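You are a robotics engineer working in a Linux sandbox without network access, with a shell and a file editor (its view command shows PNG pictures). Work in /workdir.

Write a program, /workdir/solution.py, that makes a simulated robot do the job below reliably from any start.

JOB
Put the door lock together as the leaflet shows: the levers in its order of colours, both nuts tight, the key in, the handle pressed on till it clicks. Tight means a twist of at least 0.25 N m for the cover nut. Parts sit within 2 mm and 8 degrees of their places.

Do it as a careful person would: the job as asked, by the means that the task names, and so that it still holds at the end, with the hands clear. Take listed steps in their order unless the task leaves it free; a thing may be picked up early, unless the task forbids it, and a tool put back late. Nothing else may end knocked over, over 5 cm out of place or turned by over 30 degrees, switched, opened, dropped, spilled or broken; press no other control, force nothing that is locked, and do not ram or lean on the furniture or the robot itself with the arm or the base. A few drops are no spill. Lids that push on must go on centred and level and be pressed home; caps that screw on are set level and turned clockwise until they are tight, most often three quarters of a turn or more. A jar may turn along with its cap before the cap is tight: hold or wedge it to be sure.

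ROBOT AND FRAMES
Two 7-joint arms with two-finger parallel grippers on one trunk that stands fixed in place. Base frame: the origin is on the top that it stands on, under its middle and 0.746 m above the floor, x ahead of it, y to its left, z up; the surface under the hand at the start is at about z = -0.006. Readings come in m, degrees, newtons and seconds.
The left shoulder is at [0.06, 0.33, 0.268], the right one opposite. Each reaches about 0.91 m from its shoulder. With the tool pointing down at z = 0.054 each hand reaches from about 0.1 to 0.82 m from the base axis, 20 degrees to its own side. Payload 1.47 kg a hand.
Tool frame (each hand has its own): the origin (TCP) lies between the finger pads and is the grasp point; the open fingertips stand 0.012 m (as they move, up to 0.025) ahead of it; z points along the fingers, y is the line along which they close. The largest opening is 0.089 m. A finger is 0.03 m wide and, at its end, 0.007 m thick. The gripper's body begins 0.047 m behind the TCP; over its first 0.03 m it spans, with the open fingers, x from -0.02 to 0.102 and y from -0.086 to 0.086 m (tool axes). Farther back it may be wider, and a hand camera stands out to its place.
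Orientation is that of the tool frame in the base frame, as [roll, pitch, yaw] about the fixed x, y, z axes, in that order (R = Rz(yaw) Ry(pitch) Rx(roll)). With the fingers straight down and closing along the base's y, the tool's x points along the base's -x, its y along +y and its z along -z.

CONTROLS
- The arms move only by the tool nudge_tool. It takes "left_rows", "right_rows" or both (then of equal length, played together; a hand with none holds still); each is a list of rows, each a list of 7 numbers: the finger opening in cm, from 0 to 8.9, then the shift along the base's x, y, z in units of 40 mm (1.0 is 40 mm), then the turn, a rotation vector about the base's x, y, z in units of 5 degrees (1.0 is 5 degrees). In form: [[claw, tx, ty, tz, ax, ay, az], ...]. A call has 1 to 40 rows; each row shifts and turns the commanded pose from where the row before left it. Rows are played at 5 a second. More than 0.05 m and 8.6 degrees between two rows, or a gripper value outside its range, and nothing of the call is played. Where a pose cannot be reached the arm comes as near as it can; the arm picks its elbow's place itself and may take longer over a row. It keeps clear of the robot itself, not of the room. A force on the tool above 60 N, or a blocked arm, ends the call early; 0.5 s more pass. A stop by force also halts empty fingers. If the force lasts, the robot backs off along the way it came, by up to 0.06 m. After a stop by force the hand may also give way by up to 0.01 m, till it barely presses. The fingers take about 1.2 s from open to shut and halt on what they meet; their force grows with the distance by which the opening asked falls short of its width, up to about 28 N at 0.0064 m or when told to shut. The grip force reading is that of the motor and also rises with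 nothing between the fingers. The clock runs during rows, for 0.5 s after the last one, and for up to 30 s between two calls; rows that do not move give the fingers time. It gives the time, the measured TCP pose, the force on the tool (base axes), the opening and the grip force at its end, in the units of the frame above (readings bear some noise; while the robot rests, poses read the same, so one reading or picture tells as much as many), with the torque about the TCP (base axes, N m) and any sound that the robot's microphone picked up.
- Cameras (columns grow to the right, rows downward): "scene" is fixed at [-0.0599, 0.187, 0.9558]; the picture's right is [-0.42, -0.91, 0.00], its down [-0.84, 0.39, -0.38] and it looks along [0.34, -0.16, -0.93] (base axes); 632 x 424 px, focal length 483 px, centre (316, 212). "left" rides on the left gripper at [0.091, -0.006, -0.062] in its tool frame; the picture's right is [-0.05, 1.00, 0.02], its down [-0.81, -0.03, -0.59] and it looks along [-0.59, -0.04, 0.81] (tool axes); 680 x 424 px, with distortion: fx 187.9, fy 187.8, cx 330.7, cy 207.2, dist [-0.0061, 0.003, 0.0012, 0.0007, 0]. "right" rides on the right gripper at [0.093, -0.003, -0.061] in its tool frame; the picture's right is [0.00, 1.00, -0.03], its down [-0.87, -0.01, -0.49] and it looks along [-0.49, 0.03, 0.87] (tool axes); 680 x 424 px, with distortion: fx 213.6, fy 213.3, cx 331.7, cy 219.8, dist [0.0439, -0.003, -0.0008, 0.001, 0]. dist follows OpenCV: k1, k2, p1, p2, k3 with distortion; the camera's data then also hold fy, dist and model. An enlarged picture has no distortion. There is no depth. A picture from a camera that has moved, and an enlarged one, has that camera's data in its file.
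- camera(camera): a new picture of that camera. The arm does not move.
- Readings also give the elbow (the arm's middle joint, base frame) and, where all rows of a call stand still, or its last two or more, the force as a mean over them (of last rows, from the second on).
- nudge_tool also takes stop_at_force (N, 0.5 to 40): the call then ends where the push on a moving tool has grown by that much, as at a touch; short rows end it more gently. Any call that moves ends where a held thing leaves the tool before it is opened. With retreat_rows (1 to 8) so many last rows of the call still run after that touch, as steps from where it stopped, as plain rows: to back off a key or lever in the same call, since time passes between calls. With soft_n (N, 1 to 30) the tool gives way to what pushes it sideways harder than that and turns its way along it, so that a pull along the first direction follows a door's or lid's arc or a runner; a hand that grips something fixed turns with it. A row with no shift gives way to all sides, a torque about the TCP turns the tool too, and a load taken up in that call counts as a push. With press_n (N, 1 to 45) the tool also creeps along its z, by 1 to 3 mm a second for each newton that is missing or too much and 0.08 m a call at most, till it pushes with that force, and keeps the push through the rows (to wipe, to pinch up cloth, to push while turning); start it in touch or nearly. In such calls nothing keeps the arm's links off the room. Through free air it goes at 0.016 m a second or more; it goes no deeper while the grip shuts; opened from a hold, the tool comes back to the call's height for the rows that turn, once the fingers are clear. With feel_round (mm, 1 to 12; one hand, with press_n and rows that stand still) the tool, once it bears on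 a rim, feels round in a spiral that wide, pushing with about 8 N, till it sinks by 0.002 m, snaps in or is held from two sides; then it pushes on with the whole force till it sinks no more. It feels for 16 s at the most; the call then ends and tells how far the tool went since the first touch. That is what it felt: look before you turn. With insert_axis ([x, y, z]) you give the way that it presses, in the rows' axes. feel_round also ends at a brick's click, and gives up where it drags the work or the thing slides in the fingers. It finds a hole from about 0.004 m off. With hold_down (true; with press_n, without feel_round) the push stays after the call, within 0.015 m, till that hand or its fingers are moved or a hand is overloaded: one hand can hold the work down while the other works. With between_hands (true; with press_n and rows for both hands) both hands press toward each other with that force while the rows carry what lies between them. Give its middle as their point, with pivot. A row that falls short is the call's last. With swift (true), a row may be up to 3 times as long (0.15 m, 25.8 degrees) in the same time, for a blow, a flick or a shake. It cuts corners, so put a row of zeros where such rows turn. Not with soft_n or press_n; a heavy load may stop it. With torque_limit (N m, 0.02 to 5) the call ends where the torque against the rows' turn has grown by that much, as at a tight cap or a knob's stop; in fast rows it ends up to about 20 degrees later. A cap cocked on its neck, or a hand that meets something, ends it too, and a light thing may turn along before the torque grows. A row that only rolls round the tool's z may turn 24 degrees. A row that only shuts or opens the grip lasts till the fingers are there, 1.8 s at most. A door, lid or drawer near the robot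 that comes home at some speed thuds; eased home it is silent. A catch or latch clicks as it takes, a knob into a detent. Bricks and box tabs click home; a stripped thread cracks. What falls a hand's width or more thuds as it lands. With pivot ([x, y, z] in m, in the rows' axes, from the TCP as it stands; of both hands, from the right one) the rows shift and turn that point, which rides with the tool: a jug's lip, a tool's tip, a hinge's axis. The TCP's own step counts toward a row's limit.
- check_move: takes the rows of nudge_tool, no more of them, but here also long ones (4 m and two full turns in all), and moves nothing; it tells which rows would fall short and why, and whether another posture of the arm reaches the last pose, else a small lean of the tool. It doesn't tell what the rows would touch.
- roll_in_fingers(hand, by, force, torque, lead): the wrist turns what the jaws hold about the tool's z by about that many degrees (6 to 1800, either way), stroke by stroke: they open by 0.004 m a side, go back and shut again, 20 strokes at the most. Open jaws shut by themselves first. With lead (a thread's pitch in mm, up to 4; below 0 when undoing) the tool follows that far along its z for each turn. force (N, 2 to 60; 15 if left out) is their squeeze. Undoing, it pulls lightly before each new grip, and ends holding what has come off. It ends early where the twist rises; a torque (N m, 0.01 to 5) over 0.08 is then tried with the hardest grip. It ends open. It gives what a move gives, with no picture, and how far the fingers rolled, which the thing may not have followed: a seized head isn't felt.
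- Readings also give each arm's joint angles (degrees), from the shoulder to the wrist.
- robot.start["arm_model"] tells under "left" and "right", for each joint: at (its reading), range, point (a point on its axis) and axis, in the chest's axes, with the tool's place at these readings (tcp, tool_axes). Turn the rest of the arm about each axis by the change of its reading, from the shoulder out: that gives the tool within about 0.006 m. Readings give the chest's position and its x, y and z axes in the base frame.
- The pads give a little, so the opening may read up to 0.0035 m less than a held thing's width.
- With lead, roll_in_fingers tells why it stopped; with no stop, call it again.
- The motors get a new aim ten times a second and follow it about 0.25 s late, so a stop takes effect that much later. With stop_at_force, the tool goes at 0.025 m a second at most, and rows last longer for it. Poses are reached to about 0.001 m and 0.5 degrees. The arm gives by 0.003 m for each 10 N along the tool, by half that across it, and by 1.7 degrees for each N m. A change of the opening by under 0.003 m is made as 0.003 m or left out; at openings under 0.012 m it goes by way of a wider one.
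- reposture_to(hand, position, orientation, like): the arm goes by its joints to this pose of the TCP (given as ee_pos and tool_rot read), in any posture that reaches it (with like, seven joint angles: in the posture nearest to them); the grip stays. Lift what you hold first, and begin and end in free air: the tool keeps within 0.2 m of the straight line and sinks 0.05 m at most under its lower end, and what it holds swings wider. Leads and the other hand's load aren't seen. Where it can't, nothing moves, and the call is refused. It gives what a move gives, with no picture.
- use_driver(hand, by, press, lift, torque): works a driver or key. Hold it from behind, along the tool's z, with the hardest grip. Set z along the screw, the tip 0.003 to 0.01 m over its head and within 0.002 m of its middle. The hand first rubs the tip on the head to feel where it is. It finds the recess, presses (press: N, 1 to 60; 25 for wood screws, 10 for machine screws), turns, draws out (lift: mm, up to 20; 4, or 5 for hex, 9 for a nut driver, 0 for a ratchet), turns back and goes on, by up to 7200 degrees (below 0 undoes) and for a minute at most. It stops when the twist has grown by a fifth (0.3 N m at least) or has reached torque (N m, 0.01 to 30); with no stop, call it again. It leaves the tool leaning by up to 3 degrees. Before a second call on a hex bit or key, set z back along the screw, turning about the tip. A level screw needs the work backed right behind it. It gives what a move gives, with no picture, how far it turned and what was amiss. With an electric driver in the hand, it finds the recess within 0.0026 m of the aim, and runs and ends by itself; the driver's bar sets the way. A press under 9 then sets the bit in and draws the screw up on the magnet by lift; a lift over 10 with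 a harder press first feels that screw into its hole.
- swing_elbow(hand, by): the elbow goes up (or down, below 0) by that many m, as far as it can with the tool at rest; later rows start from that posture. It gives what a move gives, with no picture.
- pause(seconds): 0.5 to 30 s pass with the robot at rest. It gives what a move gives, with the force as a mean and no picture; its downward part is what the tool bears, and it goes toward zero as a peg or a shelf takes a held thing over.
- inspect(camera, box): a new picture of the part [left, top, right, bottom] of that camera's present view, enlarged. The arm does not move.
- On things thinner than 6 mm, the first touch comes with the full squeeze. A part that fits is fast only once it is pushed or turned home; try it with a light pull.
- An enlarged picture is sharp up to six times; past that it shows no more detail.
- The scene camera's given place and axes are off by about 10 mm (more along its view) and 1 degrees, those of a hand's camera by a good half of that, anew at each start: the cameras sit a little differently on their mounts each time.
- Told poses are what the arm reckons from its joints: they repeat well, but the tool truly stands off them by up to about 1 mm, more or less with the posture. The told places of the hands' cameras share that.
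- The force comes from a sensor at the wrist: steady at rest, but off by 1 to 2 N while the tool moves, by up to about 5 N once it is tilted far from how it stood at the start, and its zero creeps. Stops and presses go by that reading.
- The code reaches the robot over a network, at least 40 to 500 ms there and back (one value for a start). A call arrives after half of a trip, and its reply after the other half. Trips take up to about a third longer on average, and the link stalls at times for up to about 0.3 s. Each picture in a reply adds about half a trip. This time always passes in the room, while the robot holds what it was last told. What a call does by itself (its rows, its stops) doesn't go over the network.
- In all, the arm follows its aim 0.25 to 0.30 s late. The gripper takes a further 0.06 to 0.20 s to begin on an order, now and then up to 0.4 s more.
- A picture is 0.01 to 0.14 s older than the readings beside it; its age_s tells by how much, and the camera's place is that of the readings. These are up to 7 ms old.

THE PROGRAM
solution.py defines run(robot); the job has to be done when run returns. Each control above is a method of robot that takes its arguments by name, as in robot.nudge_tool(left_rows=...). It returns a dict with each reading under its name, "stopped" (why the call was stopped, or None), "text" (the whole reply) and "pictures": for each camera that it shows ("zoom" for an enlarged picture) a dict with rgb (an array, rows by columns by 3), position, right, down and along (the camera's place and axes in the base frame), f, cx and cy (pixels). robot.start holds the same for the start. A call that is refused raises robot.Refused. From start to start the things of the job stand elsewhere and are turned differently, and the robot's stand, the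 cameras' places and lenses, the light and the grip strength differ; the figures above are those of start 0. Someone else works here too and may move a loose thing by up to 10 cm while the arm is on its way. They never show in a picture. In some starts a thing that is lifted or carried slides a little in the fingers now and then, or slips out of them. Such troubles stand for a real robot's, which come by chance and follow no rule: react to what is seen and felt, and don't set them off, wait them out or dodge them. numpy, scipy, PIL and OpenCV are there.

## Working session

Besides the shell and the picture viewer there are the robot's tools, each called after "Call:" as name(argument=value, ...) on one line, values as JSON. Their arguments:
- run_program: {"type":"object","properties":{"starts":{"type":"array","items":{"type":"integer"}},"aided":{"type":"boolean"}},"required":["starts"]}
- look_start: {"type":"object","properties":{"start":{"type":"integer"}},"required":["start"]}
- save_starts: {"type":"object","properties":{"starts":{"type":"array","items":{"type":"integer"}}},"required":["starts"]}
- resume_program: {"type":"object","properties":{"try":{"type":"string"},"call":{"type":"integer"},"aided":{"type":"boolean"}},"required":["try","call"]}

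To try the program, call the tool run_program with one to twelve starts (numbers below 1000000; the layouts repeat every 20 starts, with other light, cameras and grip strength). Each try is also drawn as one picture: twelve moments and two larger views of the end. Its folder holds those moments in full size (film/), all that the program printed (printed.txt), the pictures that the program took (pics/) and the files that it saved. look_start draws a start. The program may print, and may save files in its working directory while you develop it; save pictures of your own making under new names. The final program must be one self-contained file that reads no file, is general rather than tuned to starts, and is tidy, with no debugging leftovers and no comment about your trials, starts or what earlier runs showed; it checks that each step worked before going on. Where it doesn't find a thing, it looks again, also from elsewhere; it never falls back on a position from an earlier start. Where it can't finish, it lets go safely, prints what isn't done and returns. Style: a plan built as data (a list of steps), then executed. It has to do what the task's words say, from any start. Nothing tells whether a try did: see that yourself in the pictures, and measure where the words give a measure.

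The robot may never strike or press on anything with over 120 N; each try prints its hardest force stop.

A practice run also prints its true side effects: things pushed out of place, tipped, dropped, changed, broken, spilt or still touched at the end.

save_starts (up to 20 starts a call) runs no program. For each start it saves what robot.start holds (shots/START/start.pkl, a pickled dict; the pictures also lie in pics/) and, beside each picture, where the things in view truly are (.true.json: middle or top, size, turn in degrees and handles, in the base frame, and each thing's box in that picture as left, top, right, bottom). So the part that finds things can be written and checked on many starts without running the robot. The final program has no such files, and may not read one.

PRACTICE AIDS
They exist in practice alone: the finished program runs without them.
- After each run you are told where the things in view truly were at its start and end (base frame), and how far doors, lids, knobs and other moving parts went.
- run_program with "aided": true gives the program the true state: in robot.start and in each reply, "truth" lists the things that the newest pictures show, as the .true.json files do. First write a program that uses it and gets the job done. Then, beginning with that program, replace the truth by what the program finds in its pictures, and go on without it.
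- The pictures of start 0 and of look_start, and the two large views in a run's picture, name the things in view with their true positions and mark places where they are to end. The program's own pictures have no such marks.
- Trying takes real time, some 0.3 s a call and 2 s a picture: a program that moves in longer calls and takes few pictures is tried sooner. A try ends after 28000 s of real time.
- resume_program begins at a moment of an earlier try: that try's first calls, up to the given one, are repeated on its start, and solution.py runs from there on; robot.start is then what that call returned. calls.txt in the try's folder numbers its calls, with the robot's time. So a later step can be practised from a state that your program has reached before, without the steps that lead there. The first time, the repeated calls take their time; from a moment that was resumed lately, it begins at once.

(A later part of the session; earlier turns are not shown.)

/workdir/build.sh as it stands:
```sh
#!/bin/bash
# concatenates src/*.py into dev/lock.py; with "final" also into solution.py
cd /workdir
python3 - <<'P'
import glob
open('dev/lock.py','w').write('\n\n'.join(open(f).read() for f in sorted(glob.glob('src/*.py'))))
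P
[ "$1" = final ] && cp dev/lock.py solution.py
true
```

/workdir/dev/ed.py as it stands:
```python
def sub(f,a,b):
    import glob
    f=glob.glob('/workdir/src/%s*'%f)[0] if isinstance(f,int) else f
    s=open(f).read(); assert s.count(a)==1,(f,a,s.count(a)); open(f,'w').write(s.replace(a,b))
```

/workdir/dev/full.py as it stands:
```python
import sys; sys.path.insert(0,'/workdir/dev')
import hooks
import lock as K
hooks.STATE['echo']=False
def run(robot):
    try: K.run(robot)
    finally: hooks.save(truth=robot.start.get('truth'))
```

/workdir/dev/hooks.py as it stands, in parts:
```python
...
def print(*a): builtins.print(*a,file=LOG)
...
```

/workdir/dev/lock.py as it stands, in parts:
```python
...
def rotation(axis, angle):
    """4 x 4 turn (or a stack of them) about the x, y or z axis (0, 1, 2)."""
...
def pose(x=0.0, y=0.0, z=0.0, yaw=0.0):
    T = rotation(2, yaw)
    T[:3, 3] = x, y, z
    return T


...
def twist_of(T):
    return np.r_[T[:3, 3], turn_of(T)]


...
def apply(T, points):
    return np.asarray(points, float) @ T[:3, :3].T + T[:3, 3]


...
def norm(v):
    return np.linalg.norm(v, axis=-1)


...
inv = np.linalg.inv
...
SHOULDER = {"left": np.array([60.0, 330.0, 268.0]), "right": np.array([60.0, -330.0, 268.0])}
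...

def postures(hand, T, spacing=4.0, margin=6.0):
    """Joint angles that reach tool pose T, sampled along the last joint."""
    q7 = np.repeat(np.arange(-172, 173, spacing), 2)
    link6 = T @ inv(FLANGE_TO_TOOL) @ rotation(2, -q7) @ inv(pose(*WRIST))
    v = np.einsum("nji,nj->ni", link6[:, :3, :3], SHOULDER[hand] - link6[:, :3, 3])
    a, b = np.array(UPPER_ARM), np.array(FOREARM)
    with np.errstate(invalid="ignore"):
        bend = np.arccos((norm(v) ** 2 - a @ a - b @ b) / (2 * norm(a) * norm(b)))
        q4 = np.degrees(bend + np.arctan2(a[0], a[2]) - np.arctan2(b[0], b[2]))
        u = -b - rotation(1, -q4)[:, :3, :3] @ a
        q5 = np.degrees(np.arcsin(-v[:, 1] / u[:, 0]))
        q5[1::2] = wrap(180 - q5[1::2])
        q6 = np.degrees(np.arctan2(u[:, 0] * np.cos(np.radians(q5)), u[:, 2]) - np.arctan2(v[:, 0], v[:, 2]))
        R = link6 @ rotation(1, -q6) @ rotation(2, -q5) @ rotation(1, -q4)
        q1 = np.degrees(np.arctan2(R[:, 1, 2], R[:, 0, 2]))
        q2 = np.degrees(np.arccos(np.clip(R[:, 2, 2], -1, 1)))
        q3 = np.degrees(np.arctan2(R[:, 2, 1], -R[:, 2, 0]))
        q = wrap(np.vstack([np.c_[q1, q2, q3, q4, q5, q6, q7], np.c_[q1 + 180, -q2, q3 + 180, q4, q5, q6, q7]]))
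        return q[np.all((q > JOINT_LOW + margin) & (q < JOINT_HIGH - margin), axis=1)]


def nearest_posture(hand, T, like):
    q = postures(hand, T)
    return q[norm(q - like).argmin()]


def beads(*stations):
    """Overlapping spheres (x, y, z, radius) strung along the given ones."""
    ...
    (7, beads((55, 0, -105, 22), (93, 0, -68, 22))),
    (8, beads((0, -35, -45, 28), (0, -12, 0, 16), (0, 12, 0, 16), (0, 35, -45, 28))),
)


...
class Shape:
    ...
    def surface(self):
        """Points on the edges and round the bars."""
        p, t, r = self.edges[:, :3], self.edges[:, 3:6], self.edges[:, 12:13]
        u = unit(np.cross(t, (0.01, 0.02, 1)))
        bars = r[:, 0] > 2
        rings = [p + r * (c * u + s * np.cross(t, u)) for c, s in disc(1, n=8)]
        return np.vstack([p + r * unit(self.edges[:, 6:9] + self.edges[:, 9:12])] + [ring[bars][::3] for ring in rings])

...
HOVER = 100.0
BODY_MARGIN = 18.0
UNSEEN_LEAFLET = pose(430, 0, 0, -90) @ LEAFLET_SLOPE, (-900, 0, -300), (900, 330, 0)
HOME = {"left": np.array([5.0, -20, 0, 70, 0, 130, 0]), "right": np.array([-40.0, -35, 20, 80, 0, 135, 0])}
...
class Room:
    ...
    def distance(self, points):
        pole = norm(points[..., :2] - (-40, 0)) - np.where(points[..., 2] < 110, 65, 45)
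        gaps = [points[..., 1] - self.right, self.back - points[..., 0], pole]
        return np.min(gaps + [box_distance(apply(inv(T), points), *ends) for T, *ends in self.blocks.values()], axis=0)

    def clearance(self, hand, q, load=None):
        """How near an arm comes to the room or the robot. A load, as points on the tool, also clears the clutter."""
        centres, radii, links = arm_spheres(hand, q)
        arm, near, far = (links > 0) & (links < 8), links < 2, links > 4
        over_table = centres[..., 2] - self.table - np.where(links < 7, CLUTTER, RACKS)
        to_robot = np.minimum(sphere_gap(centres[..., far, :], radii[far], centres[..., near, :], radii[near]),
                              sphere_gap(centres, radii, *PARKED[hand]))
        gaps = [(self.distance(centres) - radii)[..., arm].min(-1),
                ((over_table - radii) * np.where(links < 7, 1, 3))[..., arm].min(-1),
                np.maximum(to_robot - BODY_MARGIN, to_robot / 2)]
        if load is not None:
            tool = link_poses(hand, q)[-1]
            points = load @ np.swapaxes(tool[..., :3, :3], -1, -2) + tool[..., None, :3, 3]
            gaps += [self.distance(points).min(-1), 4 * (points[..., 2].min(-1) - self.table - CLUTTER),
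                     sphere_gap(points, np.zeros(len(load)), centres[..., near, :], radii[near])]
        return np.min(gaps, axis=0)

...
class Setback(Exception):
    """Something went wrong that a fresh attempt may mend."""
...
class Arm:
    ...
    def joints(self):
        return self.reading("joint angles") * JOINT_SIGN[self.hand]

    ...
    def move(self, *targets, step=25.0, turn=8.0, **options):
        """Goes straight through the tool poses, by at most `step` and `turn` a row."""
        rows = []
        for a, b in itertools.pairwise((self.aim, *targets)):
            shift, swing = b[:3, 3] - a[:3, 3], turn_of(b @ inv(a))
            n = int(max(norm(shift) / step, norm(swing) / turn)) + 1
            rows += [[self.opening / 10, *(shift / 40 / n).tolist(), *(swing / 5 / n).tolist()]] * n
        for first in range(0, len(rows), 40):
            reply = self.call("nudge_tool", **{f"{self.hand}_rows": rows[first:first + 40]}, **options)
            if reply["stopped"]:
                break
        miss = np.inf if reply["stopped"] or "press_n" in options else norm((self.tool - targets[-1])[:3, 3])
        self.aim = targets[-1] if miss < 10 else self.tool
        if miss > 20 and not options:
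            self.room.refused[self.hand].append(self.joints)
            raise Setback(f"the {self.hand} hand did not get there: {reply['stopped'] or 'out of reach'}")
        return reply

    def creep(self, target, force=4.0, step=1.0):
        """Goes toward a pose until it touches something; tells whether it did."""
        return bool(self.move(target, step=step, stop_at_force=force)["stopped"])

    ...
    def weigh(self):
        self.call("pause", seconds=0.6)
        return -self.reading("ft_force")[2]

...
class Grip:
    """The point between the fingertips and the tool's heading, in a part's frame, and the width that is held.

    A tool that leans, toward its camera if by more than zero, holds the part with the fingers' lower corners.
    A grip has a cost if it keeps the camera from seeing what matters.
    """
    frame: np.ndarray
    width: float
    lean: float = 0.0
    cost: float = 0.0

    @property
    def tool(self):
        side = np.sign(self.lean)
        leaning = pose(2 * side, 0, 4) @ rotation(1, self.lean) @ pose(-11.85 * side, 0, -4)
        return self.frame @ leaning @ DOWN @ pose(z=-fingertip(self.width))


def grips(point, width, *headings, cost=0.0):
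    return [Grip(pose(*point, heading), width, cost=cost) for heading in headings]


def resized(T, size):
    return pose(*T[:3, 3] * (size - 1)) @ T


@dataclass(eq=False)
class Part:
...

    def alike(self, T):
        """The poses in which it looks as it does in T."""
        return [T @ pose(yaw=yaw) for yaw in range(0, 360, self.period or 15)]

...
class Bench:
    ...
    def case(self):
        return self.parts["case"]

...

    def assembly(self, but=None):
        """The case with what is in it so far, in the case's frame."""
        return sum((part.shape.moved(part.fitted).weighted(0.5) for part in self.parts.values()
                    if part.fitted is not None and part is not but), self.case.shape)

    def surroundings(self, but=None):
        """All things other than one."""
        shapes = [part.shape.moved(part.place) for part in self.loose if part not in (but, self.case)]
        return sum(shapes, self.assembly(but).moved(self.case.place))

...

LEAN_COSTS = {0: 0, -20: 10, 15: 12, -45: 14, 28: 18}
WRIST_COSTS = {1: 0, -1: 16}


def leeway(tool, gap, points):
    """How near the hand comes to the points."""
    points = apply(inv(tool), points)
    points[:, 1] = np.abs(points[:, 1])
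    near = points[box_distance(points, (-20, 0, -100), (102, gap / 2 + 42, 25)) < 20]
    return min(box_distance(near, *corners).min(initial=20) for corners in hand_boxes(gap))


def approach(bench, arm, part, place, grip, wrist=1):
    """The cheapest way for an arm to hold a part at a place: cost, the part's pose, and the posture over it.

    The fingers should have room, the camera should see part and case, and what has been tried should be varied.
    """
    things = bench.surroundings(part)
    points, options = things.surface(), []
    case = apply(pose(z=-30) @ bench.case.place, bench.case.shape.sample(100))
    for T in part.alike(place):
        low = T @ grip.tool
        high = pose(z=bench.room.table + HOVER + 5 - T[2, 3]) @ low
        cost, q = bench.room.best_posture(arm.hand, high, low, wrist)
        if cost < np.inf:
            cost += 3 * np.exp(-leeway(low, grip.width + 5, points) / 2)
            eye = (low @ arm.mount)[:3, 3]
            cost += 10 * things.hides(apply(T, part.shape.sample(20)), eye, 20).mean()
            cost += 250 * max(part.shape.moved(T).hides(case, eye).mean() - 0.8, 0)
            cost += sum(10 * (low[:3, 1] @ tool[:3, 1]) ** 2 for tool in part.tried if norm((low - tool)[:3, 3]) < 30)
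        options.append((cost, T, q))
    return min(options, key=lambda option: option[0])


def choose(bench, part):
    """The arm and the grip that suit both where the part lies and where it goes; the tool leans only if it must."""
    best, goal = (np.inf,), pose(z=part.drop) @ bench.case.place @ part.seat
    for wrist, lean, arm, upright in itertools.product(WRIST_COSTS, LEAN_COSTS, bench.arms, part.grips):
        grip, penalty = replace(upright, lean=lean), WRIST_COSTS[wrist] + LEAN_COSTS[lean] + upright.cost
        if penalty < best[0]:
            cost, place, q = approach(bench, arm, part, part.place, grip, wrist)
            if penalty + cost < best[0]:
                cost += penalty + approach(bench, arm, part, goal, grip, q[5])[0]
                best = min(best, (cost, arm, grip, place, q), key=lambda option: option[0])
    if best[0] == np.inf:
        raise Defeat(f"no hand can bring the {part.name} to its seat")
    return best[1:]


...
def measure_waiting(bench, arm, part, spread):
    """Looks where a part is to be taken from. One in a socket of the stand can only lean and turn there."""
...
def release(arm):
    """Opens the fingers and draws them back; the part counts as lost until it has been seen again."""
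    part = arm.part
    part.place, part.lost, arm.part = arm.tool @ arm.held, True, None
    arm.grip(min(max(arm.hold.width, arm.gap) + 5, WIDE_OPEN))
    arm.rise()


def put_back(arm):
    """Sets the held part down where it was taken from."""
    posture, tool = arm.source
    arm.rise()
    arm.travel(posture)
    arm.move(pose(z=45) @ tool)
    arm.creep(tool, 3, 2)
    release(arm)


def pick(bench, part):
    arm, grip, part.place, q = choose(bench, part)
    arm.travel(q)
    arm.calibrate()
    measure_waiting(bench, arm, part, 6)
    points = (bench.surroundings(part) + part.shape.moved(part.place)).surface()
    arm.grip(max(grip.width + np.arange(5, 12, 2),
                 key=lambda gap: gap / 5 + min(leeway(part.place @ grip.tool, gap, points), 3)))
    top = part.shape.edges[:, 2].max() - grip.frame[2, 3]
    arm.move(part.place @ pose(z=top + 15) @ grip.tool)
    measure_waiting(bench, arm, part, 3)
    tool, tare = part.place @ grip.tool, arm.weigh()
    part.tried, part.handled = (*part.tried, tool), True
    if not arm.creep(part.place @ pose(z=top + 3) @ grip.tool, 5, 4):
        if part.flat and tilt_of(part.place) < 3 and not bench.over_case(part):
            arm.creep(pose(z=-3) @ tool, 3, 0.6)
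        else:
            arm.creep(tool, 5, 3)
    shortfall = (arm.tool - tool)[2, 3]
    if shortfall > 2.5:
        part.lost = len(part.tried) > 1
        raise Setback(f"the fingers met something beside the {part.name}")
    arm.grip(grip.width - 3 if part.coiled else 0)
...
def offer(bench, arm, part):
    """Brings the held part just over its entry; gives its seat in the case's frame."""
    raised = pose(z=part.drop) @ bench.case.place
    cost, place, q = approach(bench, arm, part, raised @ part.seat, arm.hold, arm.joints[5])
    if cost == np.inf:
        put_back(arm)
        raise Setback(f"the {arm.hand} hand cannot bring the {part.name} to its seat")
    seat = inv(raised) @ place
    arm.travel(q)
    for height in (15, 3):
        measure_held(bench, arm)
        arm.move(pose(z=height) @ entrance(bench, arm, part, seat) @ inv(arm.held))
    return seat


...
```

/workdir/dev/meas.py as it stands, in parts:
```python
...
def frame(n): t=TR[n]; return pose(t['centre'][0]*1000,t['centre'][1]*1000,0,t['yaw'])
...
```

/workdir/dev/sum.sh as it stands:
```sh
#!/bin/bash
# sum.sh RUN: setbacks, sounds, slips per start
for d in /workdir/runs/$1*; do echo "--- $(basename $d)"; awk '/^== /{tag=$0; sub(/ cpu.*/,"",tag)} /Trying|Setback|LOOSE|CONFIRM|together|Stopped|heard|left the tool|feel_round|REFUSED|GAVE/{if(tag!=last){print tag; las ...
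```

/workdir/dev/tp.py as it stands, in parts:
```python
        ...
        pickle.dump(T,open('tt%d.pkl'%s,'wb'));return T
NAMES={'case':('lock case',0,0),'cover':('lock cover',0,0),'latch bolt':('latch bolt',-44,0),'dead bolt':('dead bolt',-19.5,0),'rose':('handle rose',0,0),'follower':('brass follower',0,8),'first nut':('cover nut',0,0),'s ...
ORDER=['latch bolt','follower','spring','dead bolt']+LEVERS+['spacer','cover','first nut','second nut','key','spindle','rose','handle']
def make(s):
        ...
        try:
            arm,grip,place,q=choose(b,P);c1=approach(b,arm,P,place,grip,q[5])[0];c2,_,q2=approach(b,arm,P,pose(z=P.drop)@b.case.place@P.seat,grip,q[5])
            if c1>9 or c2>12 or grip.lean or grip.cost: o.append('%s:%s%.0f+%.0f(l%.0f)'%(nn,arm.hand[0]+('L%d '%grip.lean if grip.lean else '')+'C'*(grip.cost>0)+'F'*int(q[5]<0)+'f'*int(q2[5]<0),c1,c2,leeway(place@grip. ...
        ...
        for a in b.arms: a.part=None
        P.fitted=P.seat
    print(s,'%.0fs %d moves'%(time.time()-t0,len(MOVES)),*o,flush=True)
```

```bash
cd /workdir/dev && export OMP_NUM_THREADS=1 && python - <<'E'
from ed import sub
sub(20,"def postures(hand, T, spacing=4.0, margin=6.0):","def postures(hand, T, spacing=4.0, margin=(6, 6, 6, 3, 6, 6, 6)):")
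sub(20,"""(0, 35, -45, 28))),
""","""(0, 35, -45, 28))),
    (8, beads((0, 0, 24, 8))),
""")
sub(50,"BODY_MARGIN = 18.0\n","BODY_MARGIN, BASE_MARGIN = 18.0, 91.0\n")
sub(50,"""        gaps = [(self.distance(centres) - radii)[..., arm].min(-1),
""","""        gaps = [(self.distance(centres) - radii)[..., arm].min(-1),
                *(4 * (norm(centres[..., -1, :2] - base[:2]) - BASE_MARGIN) for base in SHOULDER.values()),
""")
sub(60,'''    A tool that leans, toward its camera if by more than zero, holds the part with the fingers' lower corners.
''','''    A tool that leans, toward its camera if by more than zero, has the fingers' lower corners beside that point.
''')
sub(60,'''    lean: float = 0.0
    cost: float = 0.0

    @property
    def tool(self):
        side = np.sign(self.lean)
        leaning = pose(2 * side, 0, 4) @ rotation(1, self.lean) @ pose(-11.85 * side, 0, -4)
        return''','''    lean: float = 0.0
    beside: float = 0.0
    cost: float = 0.0

    @property
    def slant(self):
        """How much lower the fingers' ends are at those corners than at the part."""
        return max(self.beside - 2, 0) * np.tan(np.radians(abs(self.lean)))

    @property
    def sunk(self):
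        """How far the corners are below the point, which only a tall part has room for."""
        return np.clip(self.frame[2, 3] - 10, 0, self.slant)

    @property
    def tool(self):
        side = np.sign(self.lean)
        leaning = pose(self.beside * side, 0, 4 - self.sunk) @ rotation(1, self.lean) @ pose(-11.85 * side, 0, -4)
        return''')
sub(60,'''    def alike(self, T):''','''    def height_over(self, grip):
        return self.shape.edges[:, 2].max() - grip.frame[2, 3]

    def alike(self, T):''')
sub(70,"LEAN_COSTS = {0: 0, -20: 10, 15: 12, -45: 14, 28: 18}","LEAN_COSTS = {(0, 0): 0, (-20, 2): 10, (15, 2): 12, (-45, 2): 14, (28, 2): 18, (13, 13): 20, (30, 19): 26}")
sub(70,'''    for wrist, lean, arm, upright in itertools.product(WRIST_COSTS, LEAN_COSTS, bench.arms, part.grips):
        grip, penalty = replace(upright, lean=lean), WRIST_COSTS[wrist] + LEAN_COSTS[lean] + upright.cost
        if penalty < best[0]:''','''    for wrist, (lean, beside), arm, upright in itertools.product(WRIST_COSTS, LEAN_COSTS, bench.arms, part.grips):
        grip = replace(upright, lean=lean, beside=beside)
        penalty = WRIST_COSTS[wrist] + LEAN_COSTS[lean, beside] + grip.cost
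        if penalty < best[0] and part.height_over(grip) + grip.sunk - grip.slant > 2.3:''')
sub(70,'''    points, options = things.surface(), []
''','''    points, options = things.surface(), []
    room = leeway(grip.tool, grip.width + 8, part.shape.surface()) if grip.sunk else np.inf
''')
sub(70,"np.exp(-leeway(low, grip.width + 5, points) / 2)","np.exp(-min(leeway(low, grip.width + 5, points), room) / 2)")
sub(70,'''    top = part.shape.edges[:, 2].max() - grip.frame[2, 3]
    arm.move(part.place @ pose(z=top + 15) @ grip.tool)
    measure_waiting(bench, arm, part, 3)
    tool, tare = part.place @ grip.tool, arm.weigh()
    part.tried, part.handled = (*part.tried, tool), True
    if not arm.creep(part.place @ pose(z=top + 3) @ grip.tool, 5, 4):
''','''    top, part.tried = part.height_over(grip), (*part.tried, part.place @ grip.tool)
    if arm.creep(part.place @ pose(z=top + 15) @ grip.tool, 6, 5):
        raise Setback(f"the hand met something over the {part.name}")
    measure_waiting(bench, arm, part, 3)
    tool, tare, part.handled = part.place @ grip.tool, arm.weigh(), True
    if not arm.creep(part.place @ pose(z=top + 3) @ grip.tool, 5, 4):
''')
sub(55,'''        if miss > 20 and not options:
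''','''        if miss > 20 and (miss < np.inf or not options):
''')
E
cd .. && ./build.sh && grep -n "def draw_spacer" -A3 src/35*; cd dev && cat > t15.py <<'E'
from tp import *
for s,n in((35,'follower'),(20,'spacer'),(20,'second nut'),(38,'follower'),(26,'spacer'),(24,'first nut')):
  b=make(s);P=b.parts[n]
  for m in ORDER[:ORDER.index(n)]: b.parts[m].fitted=b.parts[m].seat
  for k in range(2):
    try: arm,grip,place,q=choose(b,P)
    except Defeat as e: print(e);break
    low=place@grip.tool;ql=nearest_posture(arm.hand,low,q);g=approach(b,arm,P,b.case.place@P.seat,grip,q[5])
    print(s,n,arm.hand,grip.lean,grip.beside,twist_of(grip.frame).round(),ql.round(),'cl',b.room.clearance(arm.hand,q).round(),b.room.clearance(arm.hand,ql).round(),approach(b,arm,P,place,grip,q[5])[0].round(),g[0].round(),'d',norm(apply(low,(0,0,24))[:2]-(60,330)).round(1),'lee',leeway(grip.tool,grip.width+8,P.shape.surface()).round(1),leeway(g[1]@grip.tool,grip.width+5,b.surroundings(P).surface()).round(1))
    b.room.refused[arm.hand].append(q)
E
python t15.py
```

```text
89:def draw_spacer():
90-    return turned([(7.78, 0.37), (7.78, 5.23), (7.41, 5.6), (3.83, 5.6), (3.24, 5.0), (3.24, 0.59)])
91-
92-
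35 follower left 30 19 [ 0.  0. 20.  0.  0. 30.] [-49. -19.   0. 175.   0.  54.   0.] cl 15.0 15.0 12.0 25.0 d 94.8 lee -0.0 -3.8
35 follower left 30 19 [ 0.  0. 20.  0.  0. 30.] [-20. -22. -35. 175. -16.  56.  12.] cl 15.0 15.0 12.0 25.0 d 94.8 lee -0.0 -3.8
20 spacer right 13 13 [0. 0. 1. 0. 0. 0.] [77. 53.  0. 72. 15. 58. 72.] cl 13.0 11.0 9.0 2.0 d 94.3 lee 4.0 2.5
20 spacer right 13 13 [0. 0. 1. 0. 0. 0.] [ 59.  53.  27.  79. -11.  51. 100.] cl 13.0 13.0 9.0 2.0 d 94.3 lee 4.0 2.5
20 second nut left -45 2 [ 0.  0. 12.  0.  0.  0.] [-109.  -65.   99.  162.   46.   79.  116.] cl 23.0 23.0 6.0 1.0 d 111.9 lee 4.0 12.7
20 second nut left -45 2 [ 0.  0. 12.  0.  0.  0.] [-112.  -38.   93.  165.   24.   63.  136.] cl 23.0 23.0 7.0 1.0 d 111.9 lee 4.0 12.7
38 follower left -45 2 [   0.    0.   20.   -0.   -0. -150.] [-140.  -68.   95.  157.   46.   92.  124.] cl 14.0 15.0 10.0 3.0 d 101.3 lee 4.0 6.1
38 follower left -45 2 [   0.    0.   20.   -0.   -0. -150.] [-138.  -91.   96.  155.   55.  109.  112.] cl 14.0 15.0 10.0 3.0 d 101.3 lee 4.0 6.1
26 spacer right 15 2 [0. 0. 1. 0. 0. 0.] [69. 47.  9. 84. 11. 49. 84.] cl 17.0 23.0 4.0 2.0 d 105.3 lee 4.0 2.7
26 spacer right 15 2 [0. 0. 1. 0. 0. 0.] [ 50.  53.  36.  84. -17.  50. 100.] cl 17.0 27.0 4.0 2.0 d 105.3 lee 4.0 2.7
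24 first nut right 0 0 [ 0.  0. 12.  0.  0.  0.] [ 54.  65.  48.  65. -47.  68. 124.] cl 12.0 13.0 10.0 0.0 d 119.2 lee 4.0 12.5
24 first nut right 0 0 [ 0.  0. 12.  0.  0.  0.] [ 46.  78.  72.  63. -71.  80. 100.] cl 12.0 13.0 11.0 0.0 d 119.2 lee 4.0 12.5
```

```bash
cd /workdir/dev && export OMP_NUM_THREADS=1 && python - <<'E'
from ed import sub
sub(70,"WRIST_COSTS = {1: 0, -1: 16}\n","WRIST_COSTS = {1: 0, -1: 16}\nDETOUR_COST = 40\n")
sub(70,'''def choose(bench, part):
    """The arm and the grip that suit both where the part lies and where it goes; the tool leans only if it must."""
    best, goal = (np.inf,), pose(z=part.drop) @ bench.case.place @ part.seat
''','''def onward(bench, arm, part, grip, wrist):
    """The cheapest way on for a held part: to its seat, or else to a vacant place where it can be gripped anew."""
    cost, place, q = approach(bench, arm, part, pose(z=part.drop) @ bench.case.place @ part.seat, grip, wrist)
    if grip.sunk and leeway(place @ grip.tool, grip.width + 5, bench.surroundings(part).surface()) < 1:
        cost = np.inf
    options = [(cost, place, q, False)]
    if cost > DETOUR_COST and part.small:
        for vacant, yaw in itertools.product(bench.vacancies, range(0, part.period or 1, 90)):
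            cost, place, q = approach(bench, arm, part, vacant @ pose(yaw=yaw), grip, wrist)
            options.append((cost + DETOUR_COST, place, q, True))
    return min(options, key=lambda option: option[0])


def choose(bench, part):
    """The arm and the grip that suit both where the part lies and where it goes; the tool leans only if it must."""
    best = (np.inf,)
''')
sub(70,"cost += penalty + approach(bench, arm, part, goal, grip, q[5])[0]","cost += penalty + onward(bench, arm, part, grip, q[5])[0]")
sub(70,'''    raised = pose(z=part.drop) @ bench.case.place
    cost, place, q = approach(bench, arm, part, raised @ part.seat, arm.hold, arm.joints[5])
    if cost == np.inf:
        put_back(arm)
        raise Setback(f"the {arm.hand} hand cannot bring the {part.name} to its seat")
    seat = inv(raised) @ place
''','''    cost, place, q, detour = onward(bench, arm, part, arm.hold, arm.joints[5])
    if detour:
        arm.source = q, place @ inv(arm.held)
    if detour or cost == np.inf:
        put_back(arm)
        raise Setback(f"the {part.name} has to be gripped anew")
    seat = inv(pose(z=part.drop) @ bench.case.place) @ place
''')
sub(70,'''    """Sets the held part down where it was taken from."""''','''    """Sets the held part down in the place that is kept for it."""''')
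sub(70,'''    arm.move(pose(z=45) @ tool)
    arm.creep(tool, 3, 2)
    release(arm)''','''    if not arm.creep(pose(z=12) @ tool, 5, 5):
        arm.creep(pose(z=-1) @ tool, 3)
    release(arm)''')
sub(60,'''    def height_over(self, grip):''','''    @property
    def small(self):
        """Whether it can stand on the table wherever another part has lain."""
        return not self.rest and norm(self.shape.edges[:, :2]).max() < 30

    def height_over(self, grip):''')
sub(65,'''    def assembly(self, but=None):''','''    @property
    def vacancies(self):
        """Where parts that are in the lock by now have lain on the table."""
        return [pose(*part.tried[0][:2, 3], self.room.table) for part in self.parts.values()
                if part.fitted is not None and part.tried and not part.rest]

    def assembly(self, but=None):''')
s=open('t15.py').read().replace("b.parts[m].fitted=b.parts[m].seat","Q=b.parts[m];Q.fitted=Q.seat;Q.tried=() if Q.lost else (Q.place@Q.grips[0].tool,)").replace("g=approach(b,arm,P,b.case.place@P.seat,grip,q[5])","g=onward(b,arm,P,grip,q[5])")
open('t15.py','w').write(s)
s=open('tp.py').read().replace("c2,_,q2=approach(b,arm,P,pose(z=P.drop)@b.case.place@P.seat,grip,q[5])","c2,_,q2,_=onward(b,arm,P,grip,q[5])").replace("        P.fitted=P.seat\n","        P.fitted=P.seat;P.tried=(P.place@P.grips[0].tool,)\n")
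open('tp.py','w').write(s)
E
cd .. && ./build.sh && cd dev && time python t15.py
```

```text
35 follower left 30 19 [ 0.  0. 16.  0.  0.  0.] [-72. -21.   8. 176.  12.  55.   4.] cl 12.0 12.0 13.0 41.0 d 93.9 lee 4.0 15.8
35 follower left 30 19 [ 0.  0. 16.  0.  0.  0.] [-54. -22. -15. 177.   1.  54.  12.] cl 12.0 12.0 13.0 41.0 d 93.9 lee 4.0 15.8
20 spacer right 13 13 [0. 0. 1. 0. 0. 0.] [77. 53.  0. 72. 15. 58. 72.] cl 13.0 11.0 9.0 2.0 d 94.3 lee 4.0 2.5
20 spacer right 13 13 [0. 0. 1. 0. 0. 0.] [ 59.  53.  27.  79. -11.  51. 100.] cl 13.0 13.0 9.0 2.0 d 94.3 lee 4.0 2.5
20 second nut left -45 2 [ 0.  0. 12.  0.  0.  0.] [-109.  -65.   99.  162.   46.   79.  116.] cl 23.0 23.0 6.0 1.0 d 111.9 lee 4.0 12.7
20 second nut left -45 2 [ 0.  0. 12.  0.  0.  0.] [-112.  -38.   93.  165.   24.   63.  136.] cl 23.0 23.0 7.0 1.0 d 111.9 lee 4.0 12.7
38 follower left -45 2 [   0.    0.   20.   -0.   -0. -150.] [-140.  -68.   95.  157.   46.   92.  124.] cl 14.0 15.0 10.0 3.0 d 101.3 lee 4.0 6.1
38 follower left -45 2 [   0.    0.   20.   -0.   -0. -150.] [-138.  -91.   96.  155.   55.  109.  112.] cl 14.0 15.0 10.0 3.0 d 101.3 lee 4.0 6.1
26 spacer right 15 2 [0. 0. 1. 0. 0. 0.] [69. 47.  9. 84. 11. 49. 84.] cl 17.0 23.0 4.0 2.0 d 105.3 lee 4.0 2.7
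26 spacer right 15 2 [0. 0. 1. 0. 0. 0.] [ 50.  53.  36.  84. -17.  50. 100.] cl 17.0 27.0 4.0 2.0 d 105.3 lee 4.0 2.7
24 first nut right 0 0 [ 0.  0. 12.  0.  0.  0.] [ 54.  65.  48.  65. -47.  68. 124.] cl 12.0 13.0 10.0 0.0 d 119.2 lee 4.0 12.5
24 first nut right 0 0 [ 0.  0. 12.  0.  0.  0.] [ 46.  78.  72.  63. -71.  80. 100.] cl 12.0 13.0 11.0 0.0 d 119.2 lee 4.0 12.5
real	0m42.085s
user	0m40.639s
sys	0m1.436s
```

```bash
cd /workdir && cp dev/full.py solution.py
```

```text
(no output)
```

Call:
run_program(starts=[95,80,88,78])

```text
start 95: the program ran to its end; ended at 1357 s after 827 calls; force stops 0; side effects: none; picture: runs/044_start95/film.png
truly, at the start (base frame, m): lock case middle [0.268, -0.041, 0.012], turned -99.0 degrees; red lock lever middle [0.245, 0.143, 0.009], turned -93.0 degrees; yellow lock lever middle [0.406, 0.144, 0.009], turned -89.0 degrees; green lock lever middle [0.301, 0.143, 0.009], turned -94.0 degrees; blue lock lever middle [0.353, 0.144, 0.009], turned -93.0 degrees; latch bolt middle [0.444, -0.048, 0.002], turned 87.0 degrees; dead bolt middle [0.365, -0.066, 0.002], turned 93.0 degrees; brass follower middle [0.126, 0.266, 0.004], turned -79.0 degrees; nylon spacer middle [0.268, 0.31, -0.005], turned -117.0 degrees; handle rose middle [0.354, 0.29, -0.004], turned -34.0 degrees; lock cover middle [0.282, -0.224, 0.014], turned 71.0 degrees; square spindle middle [0.405, -0.161, 0.024], turned 160.0 degrees; door key middle [0.399, -0.213, 0.032], turned -97.0 degrees; coil spring middle [0.412, -0.277, 0.019], turned 79.0 degrees; cover nut middle [0.386, 0.372, 0.002], turned 122.0 degrees; cover nut middle [0.448, 0.292, 0.002], turned 92.0 degrees
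truly, at the end (base frame, m): lock case middle [0.268, -0.04, 0.012], turned -98.0 degrees; red lock lever middle [0.245, 0.143, 0.009], turned -93.0 degrees; yellow lock lever middle [0.406, 0.144, 0.009], turned -89.0 degrees; green lock lever middle [0.301, 0.143, 0.009], turned -94.0 degrees; blue lock lever middle [0.353, 0.144, 0.009], turned -93.0 degrees; latch bolt middle [0.296, -0.056, 0.005], turned -99.0 degrees; dead bolt middle [0.365, -0.066, 0.002], turned 93.0 degrees; brass follower middle [0.29, 0.008, 0.007], turned -98.0 degrees; nylon spacer middle [0.268, 0.31, -0.005], turned -117.0 degrees; handle rose middle [0.354, 0.29, -0.004], turned -34.0 degrees; lock cover middle [0.282, -0.224, 0.014], turned 71.0 degrees; square spindle middle [0.405, -0.161, 0.024], turned 160.0 degrees; door key middle [0.399, -0.213, 0.032], turned -97.0 degrees; coil spring middle [0.412, -0.277, 0.019], turned 79.0 degrees; cover nut middle [0.386, 0.372, 0.002], turned 122.0 degrees; cover nut middle [0.448, 0.292, 0.002], turned 92.0 degrees

start 80: the program ran to its end; ended at 692 s after 352 calls; force stops 0; side effects: none; picture: runs/044_start80/film.png
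truly, at the start (base frame, m): lock case middle [0.247, -0.013, 0.013], turned -49.0 degrees; red lock lever middle [0.373, 0.19, 0.01], turned -72.0 degrees; yellow lock lever middle [0.258, 0.173, 0.01], turned -81.0 degrees; green lock lever middle [0.206, 0.162, 0.01], turned 96.0 degrees; blue lock lever middle [0.318, 0.18, 0.01], turned 99.0 degrees; latch bolt middle [0.42, -0.04, 0.003], turned -91.0 degrees; dead bolt middle [0.377, 0.021, 0.003], turned -95.0 degrees; brass follower middle [0.431, 0.264, 0.006], turned -16.0 degrees; handle rose middle [0.31, 0.282, -0.003], turned -111.0 degrees; lock cover middle [0.171, -0.208, 0.015], turned -6.0 degrees; square spindle middle [0.399, -0.151, 0.025], turned 152.0 degrees; door key middle [0.386, -0.202, 0.033], turned -114.0 degrees; coil spring middle [0.367, -0.272, 0.02], turned 76.0 degrees; cover nut middle [0.402, 0.367, 0.003], turned 113.0 degrees; cover nut middle [0.106, 0.223, 0.003], turned 124.0 degrees; door handle middle [0.435, -0.225, 0.043], turned -102.0 degrees
truly, at the end (base frame, m): lock case middle [0.247, -0.013, 0.013], turned -49.0 degrees; red lock lever middle [0.247, -0.03, 0.002], turned -49.0 degrees; blue lock lever middle [0.247, -0.03, 0.01], turned -49.0 degrees; latch bolt middle [0.278, -0.002, 0.006], turned -49.0 degrees; dead bolt middle [0.259, -0.045, 0.006], turned -49.0 degrees; brass follower middle [0.226, 0.034, 0.009], turned -50.0 degrees; nylon spacer middle [0.154, 0.32, -0.004], turned -78.0 degrees; handle rose middle [0.31, 0.282, -0.003], turned -111.0 degrees; lock cover middle [0.171, -0.208, 0.015], turned -6.0 degrees; square spindle middle [0.399, -0.151, 0.025], turned 152.0 degrees; door key middle [0.385, -0.202, 0.033], turned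 -114.0 degrees; coil spring middle [0.293, -0.028, 0.008], turned 131.0 degrees; cover nut middle [0.402, 0.367, 0.003], turned 113.0 degrees; cover nut middle [0.106, 0.223, 0.003], turned 124.0 degrees; door handle middle [0.435, -0.226, 0.043], turned -102.0 degrees

start 88: the program ran to its end; ended at 464 s after 339 calls; force stops 0; side effects: none; picture: runs/044_start88/film.png
truly, at the start (base frame, m): lock case middle [0.226, -0.285, 0.017], turned -81.0 degrees; red lock lever middle [0.19, -0.149, 0.013], turned -80.0 degrees; yellow lock lever middle [0.364, -0.116, 0.013], turned -73.0 degrees; green lock lever middle [0.247, -0.136, 0.013], turned -78.0 degrees; blue lock lever middle [0.308, -0.125, 0.013], turned -77.0 degrees; latch bolt middle [0.451, -0.316, 0.006], turned 59.0 degrees; dead bolt middle [0.358, -0.313, 0.006], turned 109.0 degrees; brass follower middle [0.255, 0.015, 0.009], turned -81.0 degrees; nylon spacer middle [0.268, -0.022, -0.001], turned -123.0 degrees; handle rose middle [0.33, 0.039, 0.0], turned -83.0 degrees; lock cover middle [0.099, -0.497, 0.019], turned 117.0 degrees; square spindle middle [0.365, -0.518, 0.029], turned 156.0 degrees; door key middle [0.354, -0.572, 0.038], turned -106.0 degrees; coil spring middle [0.342, -0.636, 0.024], turned 79.0 degrees; cover nut middle [0.492, -0.027, 0.006], turned 109.0 degrees; cover nut middle [0.483, -0.163, 0.006], turned 115.0 degrees
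truly, at the end (base frame, m): lock case middle [0.225, -0.285, 0.017], turned -82.0 degrees; red lock lever middle [0.19, -0.149, 0.013], turned -79.0 degrees; yellow lock lever middle [0.372, -0.114, 0.013], turned -73.0 degrees; green lock lever middle [0.254, -0.135, 0.013], turned -78.0 degrees; blue lock lever middle [0.316, -0.123, 0.013], turned -77.0 degrees; latch bolt middle [0.258, -0.292, 0.009], turned -81.0 degrees; dead bolt middle [0.218, -0.32, 0.009], turned -82.0 degrees; brass follower middle [0.234, -0.231, 0.012], turned -81.0 degrees; nylon spacer middle [0.268, -0.022, -0.001], turned -123.0 degrees; handle rose middle [0.33, 0.039, 0.0], turned -83.0 degrees; lock cover middle [0.099, -0.497, 0.019], turned 117.0 degrees; square spindle middle [0.365, -0.518, 0.029], turned 156.0 degrees; door key middle [0.354, -0.572, 0.038], turned -106.0 degrees; coil spring middle [0.257, -0.324, 0.011], turned -81.0 degrees; cover nut middle [0.492, -0.027, 0.006], turned 109.0 degrees; cover nut middle [0.483, -0.163, 0.006], turned 115.0 degrees

start 78: the program ran to its end; ended at 1560 s after 839 calls; force stops 0; side effects: none; picture: runs/044_start78/film.png
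truly, at the start (base frame, m): lock case middle [0.166, 0.061, 0.018], turned -94.0 degrees; red lock lever middle [0.332, 0.246, 0.015], turned 83.0 degrees; yellow lock lever middle [0.228, 0.251, 0.015], turned -93.0 degrees; green lock lever middle [0.276, 0.251, 0.015], turned -73.0 degrees; blue lock lever middle [0.172, 0.249, 0.015], turned -90.0 degrees; latch bolt middle [0.36, 0.039, 0.008], turned -91.0 degrees; dead bolt middle [0.413, 0.049, 0.009], turned -83.0 degrees; brass follower middle [0.101, 0.227, 0.011], turned -82.0 degrees; nylon spacer middle [0.341, 0.345, 0.001], turned -84.0 degrees; handle rose middle [0.269, 0.375, 0.002], turned -75.0 degrees; lock cover middle [0.22, -0.112, 0.022], turned 98.0 degrees; square spindle middle [0.334, -0.106, 0.03], turned 102.0 degrees; door key middle [0.343, -0.158, 0.039], turned -80.0 degrees; coil spring middle [0.354, -0.22, 0.025], turned 99.0 degrees; cover nut middle [0.402, 0.247, 0.008], turned 64.0 degrees; cover nut middle [0.41, 0.316, 0.008], turned 80.0 degrees
truly, at the end (base frame, m): lock case middle [0.168, 0.06, 0.018], turned -94.0 degrees; red lock lever middle [0.156, 0.048, 0.007], turned -95.0 degrees; yellow lock lever middle [0.156, 0.048, 0.01], turned -95.0 degrees; green lock lever middle [0.156, 0.048, 0.013], turned -95.0 degrees; latch bolt middle [0.198, 0.045, 0.011], turned -94.0 degrees; dead bolt middle [0.154, 0.028, 0.011], turned -94.0 degrees; nylon spacer middle [0.157, 0.07, 0.02], turned -11.0 degrees; handle rose middle [0.18, 0.109, 0.03], turned 99.0 degrees; lock cover middle [0.169, 0.059, 0.03], turned -95.0 degrees; square spindle middle [0.18, 0.109, 0.03], turned 176.0 degrees; door key middle [0.132, 0.045, 0.038], turned -95.0 degrees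; cover nut middle [0.192, 0.075, 0.036], turned 103.0 degrees; cover nut middle [0.126, 0.008, 0.036], turned -32.0 degrees; door handle middle [0.183, 0.157, 0.063], turned -94.0 degrees
```

```bash
cd /workdir && dev/sum.sh 044 150 | cut -c1-150 | head -120
```

```text
--- 044_start78
== set_in follower call 70
   #85 REFUSED the robot refused reposture_to: it found no way there; nothing moved
== set_in third lever call 226
   #246 t450 r nudge [152.7  30.   51.7] g0.0 F [-0.2  0.7  0.2]  stopped in row 1 (right hand): the held thing left the tool; the commanded pose is n
PRINT Setback: the right hand did not get there: stopped in row 1 (right hand): the held thing left the tool; the commanded pose is now the measured o
      fit72 v100 third lever: 0.81 seen 649 [-0.12  0.27 -3.3  -0.03  0.    0.09] 0.0s CONFIRM
      fit73 v100 third lever: 0.82 seen 643 [-0.   -0.03 -0.08 -1.08  0.38  0.  ] 0.0s CONFIRM
== press_home handle call 827
   #836 t1553 l nudge [179.4 104.9 111.8] g0.0 F [-10.6   4.5  29.5] {'press_n': 30, 'insert_axis': [0, 0, -1]} heard: snap
PRINT The lock is together.
--- 044_start80
== set_in spacer call 278
PRINT Setback: the right hand did not get there: out of reach.
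   #287 REFUSED the robot refused reposture_to: it found no way there; nothing moved
   #290 REFUSED the robot refused reposture_to: it found no way there; nothing moved
PRINT Setback: the right hand did not get there: out of reach.
   #295 REFUSED the robot refused reposture_to: it found no way there; nothing moved
   #297 REFUSED the robot refused reposture_to: it found no way there; nothing moved
PRINT Setback: the right hand did not get there: out of reach.
   #301 REFUSED the robot refused reposture_to: it found no way there; nothing moved
   #305 REFUSED the robot refused reposture_to: it found no way there; nothing moved
PRINT Setback: the right hand did not get there: out of reach.
   #310 REFUSED the robot refused reposture_to: it found no way there; nothing moved
   #312 REFUSED the robot refused reposture_to: it found no way there; nothing moved
PRINT Setback: the right hand did not get there: out of reach.
   #315 REFUSED the robot refused reposture_to: it found no way there; nothing moved
   #317 REFUSED the robot refused reposture_to: it found no way there; nothing moved
PRINT Setback: the right hand did not get there: out of reach.
   #322 REFUSED the robot refused reposture_to: it found no way there; nothing moved
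   #327 REFUSED the robot refused reposture_to: it found no way there; nothing moved
PRINT Setback: the right hand did not get there: out of reach.
   #332 REFUSED the robot refused reposture_to: it found no way there; nothing moved
   #337 REFUSED the robot refused reposture_to: it found no way there; nothing moved
PRINT Setback: the right hand did not get there: out of reach.
   #343 REFUSED the robot refused reposture_to: it found no way there; nothing moved
   #347 REFUSED the robot refused reposture_to: it found no way there; nothing moved
PRINT Setback: the right hand did not get there: out of reach.
PRINT Stopped: 10 attempts to put the spacer on failed. Not done: put the spacer on, put the cover on, put the first nut on, tighten the first nut, pu
--- 044_start88
      fit8 v52 stand: 0.63 seen 1458 [-0.13 -1.54  0.2   0.   -0.05  0.15] 0.5s CONFIRM
== set_in latch bolt call 94
   #119 t170 r nudge [ 267.  -351.5   36.4] g30.7 F [ 0.3 -0.2 -1.6] {'press_n': 5, 'insert_axis': [0, 0, -1], 'feel_round': 3} the right tool went si
== set_in first lever call 216
   #230 t347 r nudge [ 192.2 -168.1  121.9] g0.0 F [ 0.4 -0.4 -0.2]  stopped in row 4 (right hand): the held thing left the tool; the commanded pose i
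PRINT Setback: the right hand did not get there: stopped in row 4 (right hand): the held thing left the tool; the commanded pose is now the measured o
      fit52 v106 first lever: 0.91 seen 646 [-0.22 -0.03 -1.02 -0.02 -0.   -0.04] 0.0s CONFIRM
      fit53 v106 first lever: 0.91 seen 650 [-0.   -0.01 -0.02 -0.56  0.   -0.  ] 0.0s CONFIRM
   LOOSE first lever [-152.02   -3.34    8.47   -0.32   -0.02    3.09]
PRINT Setback: the right hand did not get there: out of reach.
   #336 t457 r nudge [ 193.3 -167.1   42.7] g0.0 F [ 0.6 -0.2  0.1] {'stop_at_force': 3} stopped in row 8 (right hand): the held thing left the tool; 
PRINT Stopped: 10 attempts to put the first lever in failed. Not done: put the first lever in, put the second lever in, put the third lever in, put th
--- 044_start95
      fit8 v36 spring: 0.47 seen 1031 [ 4.38  1.55 -0.96  0.01  0.   -8.76] 0.5s CONFIRM
      fit9 v39 spring: 0.48 seen 1038 [-2.8  -1.93  0.41 -0.    0.06 -0.31] 0.6s CONFIRM
      fit10 v50 spring: 0.22 seen 1035 [ 0.21  0.23  0.06  0.   -0.04  0.21] 1.3s CONFIRM
      fit11 v50 spring: 0.24 seen 1059 [-0.64 -0.28  4.53 -0.11 -3.96  0.39] 1.4s CONFIRM
      fit12 v53 spring: 0.23 seen 1040 [-0.28  1.63 -1.35 -0.   -0.02 -0.36] 1.3s CONFIRM
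      fit13 v53 spring: 0.24 seen 1045 [ 0.23  0.36 -1.18  0.02 -2.74  0.6 ] 1.3s CONFIRM
      fit14 v56 spring: 0.23 seen 1037 [-3.01  2.08 -0.61  0.    0.02  0.11] 1.3s CONFIRM
      fit15 v56 spring: 0.23 seen 1058 [-1.57 -0.4   0.18  0.1  -2.6  -1.59] 1.3s CONFIRM
      fit16 v63 spring: 0.27 seen 1077 [ 0.45 -1.74 -0.04  0.   -0.02  0.38] 1.3s CONFIRM
      fit17 v63 spring: 0.27 seen 1083 [ 0.16 -0.71 -0.1   1.01 -1.63  1.39] 1.4s CONFIRM
      fit18 v66 spring: 0.19 seen 1034 [ 1.04 -0.98 -0.38 -0.    0.01 -1.5 ] 1.4s CONFIRM
      fit19 v66 spring: 0.19 seen 1035 [-0.33 -1.62  6.02  1.06 -0.58  0.2 ] 1.3s CONFIRM
      fit20 v77 spring: 0.27 seen 1035 [-0.48 -2.08 -0.66  0.   -0.01 -0.45] 1.4s CONFIRM
      fit21 v77 spring: 0.27 seen 1033 [ 0.85  1.18 -0.55  0.2  -0.21  1.02] 1.4s CONFIRM
      fit22 v80 spring: 0.25 seen 1033 [ 1.1   2.59  0.68 -0.    0.02 -1.5 ] 1.3s CONFIRM
      fit23 v80 spring: 0.26 seen 1029 [-1.3  -0.22 -2.6   0.04  1.19 -1.38] 1.4s CONFIRM
      fit24 v83 spring: 0.25 seen 1034 [-2.72  1.15  0.01  0.   -0.05  1.3 ] 1.5s CONFIRM
      fit25 v83 spring: 0.25 seen 1049 [ 0.06  0.2  -1.49  0.47 -1.18 -0.32] 1.5s CONFIRM
      fit26 v90 spring: 0.26 seen 1035 [ 2.33  0.94  0.61 -0.    0.21  2.1 ] 1.4s CONFIRM
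      fit27 v90 spring: 0.27 seen 1035 [ 2.08  1.83 -2.71 -0.74 -0.97 -0.83] 1.4s CONFIRM
      fit28 v93 spring: 0.26 seen 1038 [ 0.4  -0.42 -0.65  0.    0.01 -2.55] 1.3s CONFIRM
      fit29 v93 spring: 0.27 seen 1036 [-0.03 -0.25 -0.3   0.83  0.57 -2.11] 1.3s CONFIRM
      fit30 v96 spring: 0.26 seen 1035 [ 2.77 -0.08  0.37  0.   -0.07 -0.16] 1.4s CONFIRM
      fit31 v96 spring: 0.25 seen 1040 [-0.03  0.17  0.64 -0.56 -1.05  0.19] 1.4s CONFIRM
      fit32 v103 spring: 0.41 seen 1044 [-8.24 -5.56  2.66 -0.    0.07 -5.1 ] 1.3s CONFIRM
      fit33 v103 spring: 0.47 seen 1034 [-1.75 -1.08 -0.68 -1.22  3.48  0.7 ] 1.4s CONFIRM
      fit34 v106 spring: 0.46 seen 1049 [-10.4   -3.3    6.23  -0.01   0.17   0.83] 1.3s CONFIRM
      fit35 v106 spring: 0.47 seen 1038 [-0.12  0.22  0.24 -0.34  2.09  0.01] 1.2s CONFIRM
      fit36 v109 spring: 0.52 seen 1033 [ 5.02  5.57 -5.68  0.01 -0.08  2.49] 1.2s CONFIRM
      fit37 v109 spring: 0.48 seen 1034 [ 1.71 -2.35  0.08  0.91  0.07 -1.23] 1.2s CONFIRM
== set_in follower call 234
PRINT Setback: the follower has to be gripped anew.
      fit50 v128 follower: 0.80 seen 673 [-0.81 -1.07  0.09  0.09  0.07  0.74] 0.0s CONFIRM
      fit51 v128 follower: 0.80 seen 673 [-0.01  0.01  0.    0.07  0.12 -0.07] 0.0s CONFIRM
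   LOOSE follower [-29.49 164.07  -3.28   0.05   0.   -81.09]
   #295 t495 l nudge [282.2   9.3  36.3] g18.0 F [ 0.6 -0.3  0.4] {'press_n': 5, 'insert_axis': [0, 0, -1], 'feel_round': 3} the left tool went since 
== set_in spring call 301
   LOOSE spring [583.82 -36.89   9.87  -0.01  -0.17   3.97]
PRINT Setback: the spring is not where it should be.
      fit65 v152 spring: 0.40 seen 1034 [ 3.22 -1.95 -1.45  0.01 -0.06 -0.9 ] 1.1s CONFIRM
      fit66 v152 spring: 0.51 seen 1036 [  1.63   3.61 -13.9   -1.64  -1.34   2.08] 1.2s CONFIRM
   LOOSE spring [583.49 -32.87   8.09  -1.63  -1.5    3.73]
   #351 t603 l nudge [283.2 -80.4  43.2] g28.8 F [-1.8  1.3  5.2] {'press_n': 5, 'insert_axis': [0, 0, -1], 'feel_round': 3} the left tool went since 
PRINT Setback: the spring sits askew in the fingers.
      fit76 v172 spring: 0.48 seen 1040 [-3.81 -2.84  0.39 -0.01  0.13 -6.45] 1.3s CONFIRM
      fit77 v172 spring: 0.50 seen 1034 [-0.19 -0.26  0.07 -1.94  3.3   0.4 ] 1.3s CONFIRM
      fit78 v175 spring: 0.50 seen 1037 [ 1.3  -0.79 -6.73  0.   -0.01 -4.86] 1.2s CONFIRM
      fit79 v175 spring: 0.49 seen 1030 [ 1.4  -0.2  -0.26  0.17  1.03 -0.28] 1.3s CONFIRM
   LOOSE spring [581.87 -31.56   8.95   0.04  -0.12  -2.51]
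PRINT Setback: the spring is not where it should be.
      fit82 v188 spring: 0.50 seen 1047 [-8.39 -3.43  1.76 -0.02  0.09 -6.71] 1.3s CONFIRM
      fit83 v188 spring: 0.47 seen 1036 [ 2.21 -0.56 -3.91 -0.27  1.99  1.85] 1.4s CONFIRM
   LOOSE spring [580.4  -32.88   1.29   0.02  -0.02  -4.05]
PRINT Setback: the spring is not where it should be.
      fit86 v201 spring: 0.45 seen 1039 [-2.39 -2.42  1.5  -0.    0.05 -3.73] 1.4s CONFIRM
      fit87 v201 spring: 0.43 seen 1036 [-2.14  1.02 -0.74 -2.19  6.87 -2.2 ] 1.4s CONFIRM
      fit88 v204 spring: 0.45 seen 1029 [ 4.56 -3.36 -0.97 -0.    0.18 -3.58] 1.4s CONFIRM
      fit89 v204 spring: 0.48 seen 1037 [ 1.18  2.18 -1.19 -2.06 -2.04 -1.77] 1.4s CONFIRM
      fit90 v207 spring: 0.53 seen 1038 [ 1.13  3.86 -5.84  0.01 -0.08 -3.52] 1.4s CONFIRM
      fit91 v207 spring: 0.53 seen 1040 [-0.06  1.07 -0.14  0.4  -0.52 -0.16] 1.4s CONFIRM
   LOOSE spring [582.18 -39.24   9.78   0.04  -0.18  -2.64]
PRINT Setback: the spring is not where it should be.
      fit93 v219 spring: 0.48 seen 1041 [-3.83 -2.46  1.46 -0.    0.07 -6.97] 1.4s CONFIRM
      fit94 v219 spring: 0.50 seen 1031 [-0.24  0.1   0.16 -2.22  3.59  0.1 ] 1.4s CONFIRM
      fit95 v222 spring: 0.46 seen 1040 [-2.32 -1.39  0.9   0.    0.05 -2.23] 1.3s CONFIRM
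      fit96 v222 spring: 0.48 seen 1037 [-2.91 -0.89  0.96 -0.58  0.96 -1.11] 1.3s CONFIRM
      fit97 v225 spring: 0.44 seen 1036 [ 0.67 -1.46 -1.38  0.01  0.   -0.5 ] 1.4s CONFIRM
```

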